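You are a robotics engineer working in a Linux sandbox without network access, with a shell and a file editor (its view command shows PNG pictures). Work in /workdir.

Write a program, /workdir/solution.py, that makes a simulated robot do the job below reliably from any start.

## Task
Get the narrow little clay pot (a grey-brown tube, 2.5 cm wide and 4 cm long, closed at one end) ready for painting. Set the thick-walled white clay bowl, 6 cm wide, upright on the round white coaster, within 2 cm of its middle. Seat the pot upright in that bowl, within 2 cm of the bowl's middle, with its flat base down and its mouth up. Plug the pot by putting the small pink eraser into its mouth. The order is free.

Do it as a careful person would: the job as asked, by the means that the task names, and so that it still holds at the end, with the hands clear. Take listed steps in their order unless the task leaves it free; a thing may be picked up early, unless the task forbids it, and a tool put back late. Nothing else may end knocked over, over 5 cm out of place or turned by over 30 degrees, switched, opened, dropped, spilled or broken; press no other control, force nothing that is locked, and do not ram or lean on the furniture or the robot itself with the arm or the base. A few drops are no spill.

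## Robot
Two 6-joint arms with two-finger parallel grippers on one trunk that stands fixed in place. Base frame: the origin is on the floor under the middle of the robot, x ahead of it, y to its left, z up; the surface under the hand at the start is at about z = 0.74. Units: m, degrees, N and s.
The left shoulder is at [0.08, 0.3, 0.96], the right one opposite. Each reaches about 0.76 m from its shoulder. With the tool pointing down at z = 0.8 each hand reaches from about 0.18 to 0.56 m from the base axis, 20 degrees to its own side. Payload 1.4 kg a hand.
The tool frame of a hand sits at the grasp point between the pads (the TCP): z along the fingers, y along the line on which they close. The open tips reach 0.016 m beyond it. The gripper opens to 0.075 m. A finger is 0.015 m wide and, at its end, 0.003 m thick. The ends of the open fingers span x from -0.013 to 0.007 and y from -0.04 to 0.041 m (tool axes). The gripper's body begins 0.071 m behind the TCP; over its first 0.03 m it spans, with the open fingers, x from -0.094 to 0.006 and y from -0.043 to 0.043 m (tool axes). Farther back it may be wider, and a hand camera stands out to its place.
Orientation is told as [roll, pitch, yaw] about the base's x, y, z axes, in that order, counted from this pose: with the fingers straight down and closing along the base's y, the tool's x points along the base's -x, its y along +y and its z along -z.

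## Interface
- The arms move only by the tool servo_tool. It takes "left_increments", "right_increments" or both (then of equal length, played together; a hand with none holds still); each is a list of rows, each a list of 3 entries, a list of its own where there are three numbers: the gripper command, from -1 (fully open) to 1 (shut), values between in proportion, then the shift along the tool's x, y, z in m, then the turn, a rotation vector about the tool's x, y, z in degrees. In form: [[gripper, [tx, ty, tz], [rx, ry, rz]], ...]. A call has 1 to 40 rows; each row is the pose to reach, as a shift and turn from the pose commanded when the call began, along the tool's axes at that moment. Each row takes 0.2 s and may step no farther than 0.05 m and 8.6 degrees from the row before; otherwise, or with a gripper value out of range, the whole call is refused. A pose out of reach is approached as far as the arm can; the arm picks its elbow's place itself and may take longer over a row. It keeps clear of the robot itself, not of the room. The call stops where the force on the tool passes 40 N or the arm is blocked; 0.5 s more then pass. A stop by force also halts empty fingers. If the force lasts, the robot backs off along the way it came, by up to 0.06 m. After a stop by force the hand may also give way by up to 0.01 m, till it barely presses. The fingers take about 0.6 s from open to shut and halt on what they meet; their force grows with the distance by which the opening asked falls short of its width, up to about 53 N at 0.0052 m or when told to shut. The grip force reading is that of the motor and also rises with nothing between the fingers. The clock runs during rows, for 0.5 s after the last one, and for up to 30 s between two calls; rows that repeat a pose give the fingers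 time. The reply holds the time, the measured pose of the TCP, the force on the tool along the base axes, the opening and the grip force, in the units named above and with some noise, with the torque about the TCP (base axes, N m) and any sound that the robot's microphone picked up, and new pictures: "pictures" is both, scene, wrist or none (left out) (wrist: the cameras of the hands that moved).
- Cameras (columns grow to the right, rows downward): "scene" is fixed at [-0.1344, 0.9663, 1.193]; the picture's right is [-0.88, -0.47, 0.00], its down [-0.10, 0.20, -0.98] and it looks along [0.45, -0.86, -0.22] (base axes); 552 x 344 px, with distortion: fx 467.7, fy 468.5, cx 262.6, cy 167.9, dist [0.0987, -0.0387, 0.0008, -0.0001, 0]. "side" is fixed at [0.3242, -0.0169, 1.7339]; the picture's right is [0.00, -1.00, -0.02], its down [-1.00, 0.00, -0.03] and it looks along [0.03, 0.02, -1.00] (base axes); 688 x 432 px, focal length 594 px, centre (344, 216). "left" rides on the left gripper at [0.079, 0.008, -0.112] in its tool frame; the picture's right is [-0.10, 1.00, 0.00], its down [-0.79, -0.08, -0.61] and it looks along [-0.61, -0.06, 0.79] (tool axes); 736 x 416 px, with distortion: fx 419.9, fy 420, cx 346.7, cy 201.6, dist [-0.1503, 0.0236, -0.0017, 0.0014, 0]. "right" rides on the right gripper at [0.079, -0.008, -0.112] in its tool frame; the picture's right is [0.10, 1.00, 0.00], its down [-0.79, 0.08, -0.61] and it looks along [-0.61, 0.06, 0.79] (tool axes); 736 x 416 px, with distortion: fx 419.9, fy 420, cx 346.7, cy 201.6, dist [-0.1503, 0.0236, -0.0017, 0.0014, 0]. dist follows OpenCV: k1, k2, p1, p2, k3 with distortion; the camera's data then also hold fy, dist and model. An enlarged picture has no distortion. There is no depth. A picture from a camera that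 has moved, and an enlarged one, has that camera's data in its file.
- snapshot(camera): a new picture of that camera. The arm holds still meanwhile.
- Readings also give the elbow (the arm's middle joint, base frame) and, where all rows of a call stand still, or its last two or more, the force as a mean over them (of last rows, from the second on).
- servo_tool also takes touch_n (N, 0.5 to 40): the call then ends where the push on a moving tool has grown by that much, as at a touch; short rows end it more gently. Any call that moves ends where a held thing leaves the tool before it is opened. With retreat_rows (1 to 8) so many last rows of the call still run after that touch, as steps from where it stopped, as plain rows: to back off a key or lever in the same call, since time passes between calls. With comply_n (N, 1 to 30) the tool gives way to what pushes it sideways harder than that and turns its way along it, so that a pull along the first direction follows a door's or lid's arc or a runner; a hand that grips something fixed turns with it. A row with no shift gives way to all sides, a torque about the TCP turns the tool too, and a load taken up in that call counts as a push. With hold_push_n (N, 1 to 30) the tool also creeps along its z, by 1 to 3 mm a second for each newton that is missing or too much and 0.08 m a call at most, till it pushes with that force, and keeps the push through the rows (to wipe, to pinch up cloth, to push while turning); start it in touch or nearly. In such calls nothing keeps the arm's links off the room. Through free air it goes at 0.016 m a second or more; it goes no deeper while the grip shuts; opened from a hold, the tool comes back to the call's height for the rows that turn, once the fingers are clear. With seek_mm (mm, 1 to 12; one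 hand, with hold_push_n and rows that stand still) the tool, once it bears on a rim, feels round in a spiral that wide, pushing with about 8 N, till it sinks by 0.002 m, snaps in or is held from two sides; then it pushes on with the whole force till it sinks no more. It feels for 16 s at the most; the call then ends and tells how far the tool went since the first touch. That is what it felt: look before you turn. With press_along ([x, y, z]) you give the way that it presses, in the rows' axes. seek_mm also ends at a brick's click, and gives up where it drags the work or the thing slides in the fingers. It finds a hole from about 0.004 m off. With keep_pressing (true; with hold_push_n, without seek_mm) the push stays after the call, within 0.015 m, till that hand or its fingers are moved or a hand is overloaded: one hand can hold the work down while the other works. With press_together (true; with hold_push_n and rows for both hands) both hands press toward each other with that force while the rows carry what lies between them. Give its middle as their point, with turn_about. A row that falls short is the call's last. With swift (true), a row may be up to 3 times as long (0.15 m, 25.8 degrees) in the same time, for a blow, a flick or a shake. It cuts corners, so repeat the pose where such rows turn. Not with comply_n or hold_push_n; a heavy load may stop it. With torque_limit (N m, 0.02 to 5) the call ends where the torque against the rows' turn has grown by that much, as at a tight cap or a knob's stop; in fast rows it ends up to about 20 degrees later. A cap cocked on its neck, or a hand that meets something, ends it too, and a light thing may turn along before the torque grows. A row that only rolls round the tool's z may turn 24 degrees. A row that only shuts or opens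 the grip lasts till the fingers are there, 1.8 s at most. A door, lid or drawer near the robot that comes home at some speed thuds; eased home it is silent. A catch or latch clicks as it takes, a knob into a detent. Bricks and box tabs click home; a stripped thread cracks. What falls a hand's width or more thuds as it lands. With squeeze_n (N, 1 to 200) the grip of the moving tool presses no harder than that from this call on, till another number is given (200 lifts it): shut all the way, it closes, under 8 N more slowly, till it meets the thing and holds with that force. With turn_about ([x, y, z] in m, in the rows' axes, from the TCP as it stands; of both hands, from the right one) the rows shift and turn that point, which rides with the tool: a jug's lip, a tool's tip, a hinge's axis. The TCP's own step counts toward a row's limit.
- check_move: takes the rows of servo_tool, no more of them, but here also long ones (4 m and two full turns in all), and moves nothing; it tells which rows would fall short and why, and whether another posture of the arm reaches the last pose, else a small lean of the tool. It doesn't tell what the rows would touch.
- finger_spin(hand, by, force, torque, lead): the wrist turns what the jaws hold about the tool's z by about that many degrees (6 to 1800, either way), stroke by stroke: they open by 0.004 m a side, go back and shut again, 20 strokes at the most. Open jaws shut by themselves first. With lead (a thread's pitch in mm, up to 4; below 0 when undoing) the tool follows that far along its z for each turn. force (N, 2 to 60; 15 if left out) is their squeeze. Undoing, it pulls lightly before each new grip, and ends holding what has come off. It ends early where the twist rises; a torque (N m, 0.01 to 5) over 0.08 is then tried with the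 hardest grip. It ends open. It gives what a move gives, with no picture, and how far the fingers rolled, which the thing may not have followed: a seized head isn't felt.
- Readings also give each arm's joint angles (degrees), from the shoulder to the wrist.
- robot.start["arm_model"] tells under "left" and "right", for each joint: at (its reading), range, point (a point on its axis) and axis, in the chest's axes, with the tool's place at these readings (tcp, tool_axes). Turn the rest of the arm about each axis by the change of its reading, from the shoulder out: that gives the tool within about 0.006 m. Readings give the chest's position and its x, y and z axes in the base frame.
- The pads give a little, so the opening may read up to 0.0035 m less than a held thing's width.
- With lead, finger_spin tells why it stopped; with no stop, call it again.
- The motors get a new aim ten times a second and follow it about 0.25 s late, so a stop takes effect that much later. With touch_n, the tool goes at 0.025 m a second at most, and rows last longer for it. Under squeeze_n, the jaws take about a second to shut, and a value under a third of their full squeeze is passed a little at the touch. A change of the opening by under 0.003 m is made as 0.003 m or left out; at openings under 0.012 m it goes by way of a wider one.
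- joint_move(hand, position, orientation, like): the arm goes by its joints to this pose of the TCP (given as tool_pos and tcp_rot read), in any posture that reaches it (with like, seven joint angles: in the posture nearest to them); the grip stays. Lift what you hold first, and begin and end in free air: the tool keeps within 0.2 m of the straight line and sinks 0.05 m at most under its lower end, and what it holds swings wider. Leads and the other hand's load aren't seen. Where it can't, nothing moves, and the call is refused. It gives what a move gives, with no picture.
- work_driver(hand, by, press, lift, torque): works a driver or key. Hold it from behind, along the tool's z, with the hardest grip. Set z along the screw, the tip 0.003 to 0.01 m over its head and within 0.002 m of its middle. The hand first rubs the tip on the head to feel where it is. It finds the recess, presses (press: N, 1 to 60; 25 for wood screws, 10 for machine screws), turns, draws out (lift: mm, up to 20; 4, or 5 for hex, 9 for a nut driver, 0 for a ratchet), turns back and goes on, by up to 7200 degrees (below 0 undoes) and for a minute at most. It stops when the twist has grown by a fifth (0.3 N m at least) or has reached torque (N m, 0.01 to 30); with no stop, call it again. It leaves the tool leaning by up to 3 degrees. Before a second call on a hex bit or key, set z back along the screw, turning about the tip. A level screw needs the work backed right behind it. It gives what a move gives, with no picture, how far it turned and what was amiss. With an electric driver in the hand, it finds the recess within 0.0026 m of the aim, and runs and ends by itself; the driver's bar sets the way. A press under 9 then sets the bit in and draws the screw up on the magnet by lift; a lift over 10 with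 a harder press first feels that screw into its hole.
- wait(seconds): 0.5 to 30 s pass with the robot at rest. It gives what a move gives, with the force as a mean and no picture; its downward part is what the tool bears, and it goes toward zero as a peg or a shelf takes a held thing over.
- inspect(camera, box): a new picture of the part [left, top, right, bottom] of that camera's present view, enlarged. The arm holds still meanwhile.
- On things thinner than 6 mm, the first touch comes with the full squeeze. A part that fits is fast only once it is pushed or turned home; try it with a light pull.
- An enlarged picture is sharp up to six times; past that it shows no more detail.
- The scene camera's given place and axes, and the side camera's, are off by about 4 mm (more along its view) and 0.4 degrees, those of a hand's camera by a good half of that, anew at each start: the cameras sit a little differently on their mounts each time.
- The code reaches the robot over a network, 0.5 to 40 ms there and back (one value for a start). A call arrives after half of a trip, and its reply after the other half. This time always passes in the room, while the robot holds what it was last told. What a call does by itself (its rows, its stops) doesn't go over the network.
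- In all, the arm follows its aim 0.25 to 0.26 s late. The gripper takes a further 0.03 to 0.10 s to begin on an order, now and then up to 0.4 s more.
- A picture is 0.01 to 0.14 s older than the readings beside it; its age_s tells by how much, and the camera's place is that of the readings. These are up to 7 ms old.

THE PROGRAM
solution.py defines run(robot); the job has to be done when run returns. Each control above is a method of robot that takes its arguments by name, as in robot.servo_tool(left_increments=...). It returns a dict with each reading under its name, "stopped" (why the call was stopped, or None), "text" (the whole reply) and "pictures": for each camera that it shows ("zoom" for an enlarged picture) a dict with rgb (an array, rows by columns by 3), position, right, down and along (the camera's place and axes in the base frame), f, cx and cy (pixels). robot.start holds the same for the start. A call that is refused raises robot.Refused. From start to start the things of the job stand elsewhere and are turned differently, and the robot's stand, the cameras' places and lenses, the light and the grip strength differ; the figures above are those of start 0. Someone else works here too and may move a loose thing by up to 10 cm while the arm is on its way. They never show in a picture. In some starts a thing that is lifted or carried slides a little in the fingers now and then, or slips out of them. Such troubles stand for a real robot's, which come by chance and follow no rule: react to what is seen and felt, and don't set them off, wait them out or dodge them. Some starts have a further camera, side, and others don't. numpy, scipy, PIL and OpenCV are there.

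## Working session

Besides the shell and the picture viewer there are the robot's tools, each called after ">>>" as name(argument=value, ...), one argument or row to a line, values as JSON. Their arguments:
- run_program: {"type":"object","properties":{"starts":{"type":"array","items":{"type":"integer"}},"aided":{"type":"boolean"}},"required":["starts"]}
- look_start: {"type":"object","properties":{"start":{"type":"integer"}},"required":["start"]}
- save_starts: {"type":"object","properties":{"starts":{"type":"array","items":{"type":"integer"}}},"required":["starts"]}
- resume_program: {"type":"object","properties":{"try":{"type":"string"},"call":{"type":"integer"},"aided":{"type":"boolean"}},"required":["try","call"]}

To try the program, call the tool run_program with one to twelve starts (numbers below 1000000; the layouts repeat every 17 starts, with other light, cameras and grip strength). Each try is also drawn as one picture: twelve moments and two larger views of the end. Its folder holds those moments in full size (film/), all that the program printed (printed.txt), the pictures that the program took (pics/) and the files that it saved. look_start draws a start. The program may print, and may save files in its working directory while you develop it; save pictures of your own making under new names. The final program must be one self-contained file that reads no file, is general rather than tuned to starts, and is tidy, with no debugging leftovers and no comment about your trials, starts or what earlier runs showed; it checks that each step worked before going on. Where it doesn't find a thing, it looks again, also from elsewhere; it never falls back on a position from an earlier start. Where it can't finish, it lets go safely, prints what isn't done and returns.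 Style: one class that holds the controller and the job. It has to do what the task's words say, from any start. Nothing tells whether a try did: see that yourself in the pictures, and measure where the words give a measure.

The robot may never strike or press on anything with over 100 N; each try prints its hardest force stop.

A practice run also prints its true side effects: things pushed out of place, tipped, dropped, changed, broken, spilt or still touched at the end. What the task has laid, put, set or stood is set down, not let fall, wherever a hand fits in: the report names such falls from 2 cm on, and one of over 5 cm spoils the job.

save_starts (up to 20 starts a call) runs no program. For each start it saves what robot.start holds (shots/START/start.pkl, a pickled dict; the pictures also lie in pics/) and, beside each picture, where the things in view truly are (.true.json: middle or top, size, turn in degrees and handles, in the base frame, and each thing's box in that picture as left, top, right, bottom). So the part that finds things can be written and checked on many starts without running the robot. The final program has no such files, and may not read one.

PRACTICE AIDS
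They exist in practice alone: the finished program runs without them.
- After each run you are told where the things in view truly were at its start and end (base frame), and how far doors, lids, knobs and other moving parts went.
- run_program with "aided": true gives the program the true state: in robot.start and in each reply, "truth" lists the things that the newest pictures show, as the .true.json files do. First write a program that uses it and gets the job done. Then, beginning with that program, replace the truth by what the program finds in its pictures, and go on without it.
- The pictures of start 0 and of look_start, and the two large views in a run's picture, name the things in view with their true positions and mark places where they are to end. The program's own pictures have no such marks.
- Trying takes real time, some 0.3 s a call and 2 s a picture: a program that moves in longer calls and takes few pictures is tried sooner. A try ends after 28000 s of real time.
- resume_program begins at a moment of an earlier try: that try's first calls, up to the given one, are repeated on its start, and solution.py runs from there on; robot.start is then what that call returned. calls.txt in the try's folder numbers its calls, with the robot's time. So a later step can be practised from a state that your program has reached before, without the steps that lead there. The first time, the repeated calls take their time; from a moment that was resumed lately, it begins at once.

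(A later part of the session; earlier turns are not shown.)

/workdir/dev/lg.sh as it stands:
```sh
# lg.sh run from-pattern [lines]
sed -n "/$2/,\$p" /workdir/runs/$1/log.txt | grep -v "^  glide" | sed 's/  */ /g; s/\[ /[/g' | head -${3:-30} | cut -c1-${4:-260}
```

```bash
cd /workdir; for r in 0 1 2 5 6 7; do echo == $r; sh dev/lg.sh 015_start$r "PLAN pot.*True" 80 330 | sed -n '/PICK/,/PUT/p;/PUT/q' | tail -8 | grep -v fingers; done
```

```text
== 0
 look r [0.3 -0.4 0.3] 0.1 l [0.1 -0. -0.1] 0.0 {'pot': ([0.496, -0.016, 0.792], 0)}
 fit#32 pot share 0.70 n 199 moved [0.1 -0. 0.7] turned 0.4 tilt 0.5 base [501.2 -23.5 31. ]
 fit#34 bowl share 0.71 n 194 moved [0.1 -0.4 -0.1] turned 0.0 tilt 0.0 base [501.5 -23.7 6.4]
 sink 0.5 [0.9 -0.1 11.6] [0.4 0.1 10.1] [-0.1 0.3 9.3] [0.8 0.7 7.4] [1. 0.9 7.5] [0.6 0.1 5.4] [0. -0.1 3.8] [-0.7 -0.4 0.9] [0.4 0.1 0.3] [0.3 0.3 0.6] [0.4 0.1 0.5]
 look l [0. -0. -0.1] 0.0 r [0. 0.1 0.1] 0.0 {'bowl': ([0.497, -0.017, 0.757], 0), 'coaster': ([0.497, -0.016, 0.744], 0), 'pot': ([0.496, -0.017, 0.778], 2)}
 fit#36 pot share 0.67 n 312 moved [-0.1 -0.5 0. ] turned 2.2 tilt 2.2 base [502.1 -23.9 17.1]
 PUT True
== 1
 look l [0.1 0.1 0.3] 0.1 r [0. -0. -0.] 0.0 {'pot': ([0.494, 0.086, 0.791], 1)}
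 fit#32 pot share 0.75 n 189 moved [0.1 -0. 0.3] turned 0.1 tilt 0.1 base [494.6 95.9 30.4]
 fit#34 bowl share 0.70 n 198 moved [0.4 -0.3 -0.1] turned 0.0 tilt 0.0 base [495.4 94.7 6.3]
 sink 0.2 [2.2 -0.2 11.1] [1.1 0.7 8.2] [0.2 0.6 5.5] [0.8 0.1 2.2] [0.7 0.1 0.3] [1.7 -0.2 0.3] [2.2 -0.1 0.6] [2. -1. 0.2]
 look l [-0.1 -0.1 0. ] 0.0 r [0. -0. -0.] 0.0 {'bowl': ([0.497, 0.083, 0.757], 0), 'coaster': ([0.497, 0.083, 0.744], 0), 'pot': ([0.498, 0.082, 0.777], 11)}
 fit#36 pot share 0.49 n 318 moved [2.9 -2.6 0.9] turned 6.7 tilt 6.7 base [495.9 92.5 18. ]
 PUT True
== 2
 look r [-0.1 -0.1 0. ] 0.1 l [0. -0. 0.] 0.0 {'pot': ([0.547, -0.017, 0.79], 2)}
 fit#43 pot share 0.71 n 194 moved [-0.1 -0.2 0. ] turned 0.2 tilt 0.0 base [548.9 -10.9 29.6]
 fit#45 bowl share 0.71 n 188 moved [0.2 -0.6 0.3] turned 0.0 tilt 0.0 base [549.8 -10.1 6.7]
 sink -0.1 [1. -0.4 10.5] [-0.1 -0.5 7.7] [-0.1 0.8 3.8] [-0.3 -0.4 0.3] [0.2 0.5 0. ] [0.3 0.6 0. ] [0.1 0.8 -0.1]
 look l [-0. -0. 0.1] 0.0 r [-0.2 0.3 -0.3] 0.1 {'bowl': ([0.548, -0.016, 0.757], 0), 'coaster': ([0.547, -0.015, 0.744], 0), 'pot': ([0.546, -0.017, 0.777], 11)}
 fit#47 pot share 0.69 n 278 moved [-1.5 -0.7 -1.1] turned 10.2 tilt 10.2 base [551. -8.5 16.7]
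 PUT True
== 5
 look r [-0.2 0.5 -0.2] 0.1 l [0.2 0.1 0.3] 0.0 {'pot': ([0.58, -0.069, 0.79], 0)}
 fit#34 pot share 0.66 n 203 moved [-0.2 -0.4 -0.1] turned 0.1 tilt 0.3 base [592.1 -75.6 29.5]
 fit#36 bowl share 0.66 n 188 moved [0.5 -0.2 0.2] turned 0.0 tilt 0.0 base [593.3 -75.3 6.8]
 sink -2.0 [-3.2 -0.5 2.3] [-0.1 -0.5 -1.4] [1.2 -0.4 -1.6] [1.6 1.1 -1.5] [1.8 0.9 -2. ]
 look l [0.1 0. 0.2] 0.1 r [0. 0.1 0.2] 0.0 {'bowl': ([0.584, -0.067, 0.757], 1), 'coaster': ([0.583, -0.067, 0.744], 0), 'pot': ([0.585, -0.068, 0.778], 1)}
 fit#38 pot share 0.61 n 309 moved [2.9 -0.1 0.5] turned 0.9 tilt 0.9 base [595.9 -75.5 17.9]
 PUT True
== 6
 look r [-0.2 0.3 -0.1] 0.1 l [0. -0. 0.1] 0.0 {'pot': ([0.517, -0.014, 0.79], 2)}
 fit#49 pot share 0.69 n 194 moved [-0.3 0.1 -0. ] turned 0.3 tilt 0.7 base [524. -13.6 29.3]
 fit#51 bowl share 0.69 n 192 moved [0. -0.3 0. ] turned 0.0 tilt 0.0 base [525.8 -13.3 6.6]
 sink 0.3 [2.1 1.2 11.1] [-0.9 -0.1 6.5] [0.2 1.1 4.5] [0.4 -0. 3.2] [1.1 0.8 0.7] [1. 0.6 0.2] [1.9 0.7 -0.1] [2. 1.1 0.3]
 look l [-0.1 0. -0. ] 0.0 r [0.8 0.3 0.5] 0.1 {'bowl': ([0.521, -0.013, 0.757], 0), 'coaster': ([0.52, -0.007, 0.744], 0), 'pot': ([0.521, -0.014, 0.778], 6)}
 fit#53 pot share 0.71 n 311 moved [3.3 -0.4 0.2] turned 4.8 tilt 4.8 base [528. -12.4 17.5]
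 PUT True
== 7
 look r [0. 0. -0.] 0.0 l [0.1 -0.1 0.1] 0.0 {'pot': ([0.43, -0.161, 0.79], 2)}
 fit#26 pot share 0.66 n 119 moved [0.2 -0. 0.2] turned 0.2 tilt 0.8 base [429.1 -162.6 29.9]
 fit#28 bowl share 0.72 n 96 moved [-0. 0. 0.1] turned 0.0 tilt 0.0 base [429.6 -162.9 6.7]
 sink -0.2 [1.7 1.5 9.4] [0. -0. 5.8] [2. 1.3 2.7] [1.6 0.5 0.1] [3. 1.3 0. ] [2.6 1.5 0. ] [2.6 1.8 -0.2]
 look l [0.1 0. 0.1] 0.0 r [0. -0. 0.] 0.0 {'bowl': ([0.432, -0.16, 0.757], 0), 'coaster': ([0.431, -0.16, 0.744], 0), 'pot': ([0.435, -0.16, 0.777], 11)}
 fit#30 pot share 0.51 n 148 moved [2.4 0.8 0.2] turned 2.2 tilt 2.2 base [432.8 -162. 17.7]
 PUT True
```

```bash
cd /workdir; sed -n '/PLAN pot/,/PLAN pot.*True/p' runs/015_start6/log.txt | sed 's/  */ /g; s/\[ /[/g' | cut -c1-200 | head -62; echo ======; sed -n '/PLAN eraser/,$p' runs/015_start7/log.txt | sed -n '/SURVEY/,$p' | sed 's/  */ /g; s/\[ /[/g' | cut -c1-250
```

```text
PLAN pot right lean -0 z [0.0, -0.01, -1.0] -> [539. -285. 760.] [0. 0. 1.] False v 0.47 t 104
 glide l to [330. 340. 240.] by [-196.4 349.2 159.7] miss [1.3 -0.7 4.6] 0.8 F [-0.4 0.5 0.1] w 73.8 
 fingers r 40.6 -> 40.8 force 0.1 
 glide r to [514.4 -60. 87. ] by [188.1 279.5 -152.5] miss [1.8 0.1 4.5] 0.5 F [-12.5 -5.7 -0.2] w 40.8 
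 look r [4.9 2.2 0.4] 1.0 
 fit#18 pot share 0.78 n 136 moved [0.2 -0. 0.1] turned 0.5 tilt 0.5 base [514.9 -61.3 0.1]
 glide r to [514.6 -60. 60.1] by [-6.5 -2.3 -31.8] miss [0.8 -0.1 0.9] 0.4 F [5.8 1.2 1. ] w 40.8 
 settle r by [-6.5 -2.3 -31.8] miss [0.8 -0.1 0.9] 0.4 calls 1 
 look r [-0. -0.2 -0.2] 0.1 
 fit#19 pot share 0.75 n 140 moved [0. 0.1 0.1] turned 0.5 tilt 0.5 base [514.9 -61.3 0.1]
 glide r to [514.6 -60. 42.1] by [-0.7 0.4 -18.6] miss [0.2 0.9 0.1] 0.4 F [2.6 0.2 1.6] w 40.8 
 settle r by [-0.7 0.4 -18.6] miss [0.2 0.9 0.1] 0.4 calls 1 
 look r [-0.2 -0.3 -0.2] 0.0 
 fit#20 pot share 0.67 n 141 moved [-0. 0.2 0.1] turned 0.3 tilt 0.3 base [514.9 -61. 0.1]
 fingers r 0.0 -> 25.2 force 12.4 
 glide r to [513.8 -60.4 60.3] by [0. 0. 20.] miss [-3.5 -1.6 -9.6] 0.9 F [1.7 0.8 -3.2] w 25.2 
 PICK True
 look r [-0.1 0.1 -0.1] 0.0 {'pot': ([0.503, -0.064, 0.77], 1)}
 fit#21 pot share 0.67 n 126 moved [0.2 -0.3 0.5] turned 1.3 tilt 1.7 base [510.3 -63.6 11. ]
 glide r to [510.2 -61.9 110.6] by [0. 0. 60.] miss [-0.3 -0.8 -6.8] 0.7 F [1.7 0.3 -3.1] w 25.2 
 glide r to [539.1 -284.5 110.6] by [29.1 -221.7 6.8] miss [0.8 -0.5 2.2] 0.5 F [-6. 0.8 0.2] w 25.2 
 glide r to [539.1 -284.5 61.7] by [-0.8 0.5 -51.2] miss [1.5 0.3 1.6] 0.5 F [-0.5 -0.1 2. ] w 25.2 
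 look r [0. 3. 0.6] 0.3 l [-0.2 -0.3 0.2] 0.1 {'pot': ([0.533, -0.281, 0.785], 2)}
 fit#22 pot share 0.75 n 123 moved [0.4 0.6 1. ] turned 0.3 tilt 0.5 base [541.3 -281. 25.3]
 glide r to [538.3 -285.1 42.7] by [-2.3 -4. -21.2] miss [2.5 1.3 2.7] 0.7 F [1.9 0.3 2.5] w 25.2 
 settle r by [-2.3 -4. -21.2] miss [0.8 0.2 1.7] 2.2 calls 5 
 look r [0.1 0.6 0.1] 0.1 l [-0.1 -0.2 0.1] 0.0 {'pot': ([0.532, -0.284, 0.766], 2)}
 fit#24 pot share 0.76 n 125 moved [0.3 0.4 0.3] turned 0.1 tilt 1.3 base [540.7 -284.2 6.3]
 sink 5.7 [1.2 0.6 6. ] [2.2 0.4 5.5] [1.3 0.1 5.7]
 PUT False
failed
 glide r to [538.8 -285.1 89.2] by [0. 0. 45.] miss [-3.3 1.2 -1.3] 1.0 F [1.1 0.2 -1.8] w 25.2 
SURVEY {'bowl': array([525.3, -12.7, 756.4]), 'coaster': array([526.2, -7.6, 743.6]), 'eraser': array([618. , 182.4, 751.7])} seats {'left': array([-0.6, -0.1, 2.1]), 'right': array([-7.1, -0.2, 1.8])
 look r [-0.6 -0.1 1.4] 0.1 {'pot': ([0.521, -0.277, 0.985], 18)}
 fit#26 pot share 0.70 n 123 moved [1.2 -0.9 1.5] turned 2.2 tilt 19.1 base [534. -276.5 227. ]
 glide r to [538.9 -283.3 119.3] by [18.7 -7. -142.4] miss [-3.1 -0.4 -1. ] 0.5 F [-6.5 0.4 0.2] w 25.2 
 glide r to [538.9 -283.3 59.3] by [3.1 0.4 -59. ] miss [2.7 0.1 -1.7] 0.5 F [1.5 -0.6 0.3] w 25.2 
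 look r [-0.4 0.3 -0.5] 0.1 l [-0. 0.1 -0. ] 0.0 {'pot': ([0.534, -0.284, 0.779], 1)}
 fit#27 pot share 0.72 n 125 moved [0.4 0.6 0.3] turned 1.0 tilt 1.1 base [542. -284.4 20.1]
 glide r to [538.2 -283.5 41.3] by [-3. -0.6 -15.8] miss [2.7 0.7 2.8] 0.5 F [5.9 0.4 0.3] w 25.2 
 settle r by [-3. -0.6 -15.8] miss [1.5 0.3 2.4] 2.1 calls 2 
 look r [0.2 -0. 0.2] 0.0 l [-0.1 0. -0. ] 0.0 {'pot': ([0.533, -0.285, 0.766], 1)}
 fit#29 pot share 0.76 n 125 moved [0. -0. 0.2] turned 0.1 tilt 1.5 base [541. -284.8 7.1]
 sink 6.3 [1.4 0.4 6.8] [2.6 0.9 6.6] [3. -0.5 6.3]
 PUT False
failed
 glide r to [540.7 -284. 88.4] by [0. 0. 45.] miss [-1.4 1.1 -0.8] 0.3 F [0. 0.2 -1.6] w 25.2 
SURVEY {'bowl': array([525.3, -12.7, 756.3]), 'coaster': array([526.3, -7.4, 743.6]), 'eraser': array([618.1, 182.4, 751.6])} seats {'left': array([-0.4, -0. , 2.1]), 'right': array([-7.1, -0.2, 1.8])
 look r [-0.1 0. 2.5] 0.2 {'pot': ([0.522, -0.277, 0.988], 16)}
 fit#31 pot share 0.68 n 124 moved [0.2 -0.6 1.3] turned 3.3 tilt 16.8 base [533.9 -276.4 229.8]
 glide r to [538.8 -282.5 87.6] by [17.5 -6.5 -175.6] miss [0.1 0.8 0.4] 0.5 F [3.6 0.2 1.4] w 24.8 
 glide r to [538.8 -282.5 57.6] by [-0.1 -0.8 -30.4] miss [0.6 -0.4 1.5] 0.2 F [1.4 0.8 1.2] w 24.8 
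 look r [-0.1 0.2 -0. ] 0.1 l [-0. -0. -0.] 0.0 {'pot': ([0.532, -0.284, 0.786], 5)}
 fit#32 pot share 0.71 n 123 moved [0.5 0.4 1.8] turned 3.0 tilt 3.1 base [539.7 -283.6 25.3]
 glide r to [538.5 -284.1 38.4] by [-0.7 -1.4 -20.7] miss [2.8 0.5 4.2] 0.7 F [3.5 0.9 2.1] w 24.8 
 settle r by [-0.7 -1.4 -20.7] miss [5.9 -0.3 2.6] 1.5 calls 9 
 look r [0.4 0.2 0.2] 0.2 l [-0. 0.1 0.1] 0.0 {'pot': ([0.538, -0.286, 0.768], 5)}
 fit#34 pot share 0.62 n 124 moved [0.3 0.2 0.6] turned 0.2 tilt 2.9 base [546.3 -285. 8.1]
 settle r by [-7.3 0. -3.5] miss [0.2 -0.8 1.4] 0.2 calls 7 
 look r [-0.4 0.6 -0.4] 0.2 l [-0. 0. 0.1] 0.0 {'pot': ([0.53, -0.287, 0.765], 4)}
 fit#36 pot share 0.66 n 118 moved [-0.8 -0.6 -0.1] turned 0.1 tilt 2.7 base [538. -286. 5.5]
 sink 4.5 [0.1 0.2 4. ] [0.5 -1.1 4.1] [1.6 -1.3 4.5]
======
SURVEY {'bowl': array([431.6, -159.7, 756.4]), 'coaster': array([430.7, -157.6, 743.5]), 'pot': (array([410.9, -335.1, 759.3]), array([0., 0., -1.])), 'eraser': array([444.4, -155.7, 801.4])} seats {'left': array([1.3, -1.8, -3.6]), 'right': array([-
PLAN pot right lean 110 z [-0.16, -0.92, -0.34] -> [441. 39. 752.4] [0.9 0.5 0. ] False v -0.02 t 260
 glide l to [330. 340. 240.] by [-193. 62.8 -19.3] miss [-1.6 -4.1 0.3] 0.3 F [3.8 0.6 1.4] w 74.9 
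 fingers r 40.6 -> 41.9 force 0.1 
 glide r to [517.7 -277.5 270.7] by [0. 0. 8.1] miss [-0.4 -0.9 -0.8] 0.3 F [-12.8 -0.9 -5.3] w 41.9 
 glide r to [412.9 -323.4 270.7] by [-104.3 -44.9 0.8] miss [45.4 17.7 -66.5] 28.9 F [9.5 5.6 -0.3] w 41.9 
 glide r to [412.9 -323.4 60.7] by [-45.4 -17.7 -143.5] miss [10.2 5.5 20.1] 3.8 F [-1.1 -0.7 11. ] w 41.6 
 look r [1.3 1.1 1. ] 0.8 {'bowl': ([0.412, -0.153, 0.757], 0), 'coaster': ([0.411, -0.152, 0.744], 0), 'pot': ([0.422, -0.154, 0.778], 31), 'eraser': ([0.439, -0.151, 0.799], 72)}
 fit#50 pot share 0.45 n 106 moved [1.8 -0.3 0. ] turned 0.2 tilt 179.8 base [412.8 -335.3 40. ]
 glide r to [414.8 -323.7 61.4] by [-9.7 -6.9 -20.4] miss [14.7 9.5 16.3] 4.5 F [1.1 1.3 0. ] w 41.9 stopped in row 5 (right hand): the force on the tool passed its limit at 40 N (the readings are from after the stop); the commanded pose is now the m
 PICK False
failed
 fingers r 40.6 -> 41.9 force 0.0 
 glide r to [430.1 -312.7 121.1] by [0. 0. 45.] miss [4.6 3.2 -16.9] 7.2 F [4.5 2.4 -2.4] w 41.9 
SURVEY {'eraser': (array([486.9, -134.8, 748.1]), array([-0.4, 0.9, 0. ]))} seats {'left': array([1.3, -1.8, -3.6]), 'right': array([-1.3, 1. , 0.4])}
missing
 glide l to [330. 340. 240.] by [-189.6 65.8 -15.7] miss [-1.2 -3.6 -0.8] 0.3 F [3.6 0.1 2. ] w 74.9 
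 glide r to [330. -340. 240.] by [-187.3 -64.6 -17.7] miss [3.4 0.1 4.2] 1.4 F [1.4 0.7 0.2] w 74.6 
time 500 cpu 156
```

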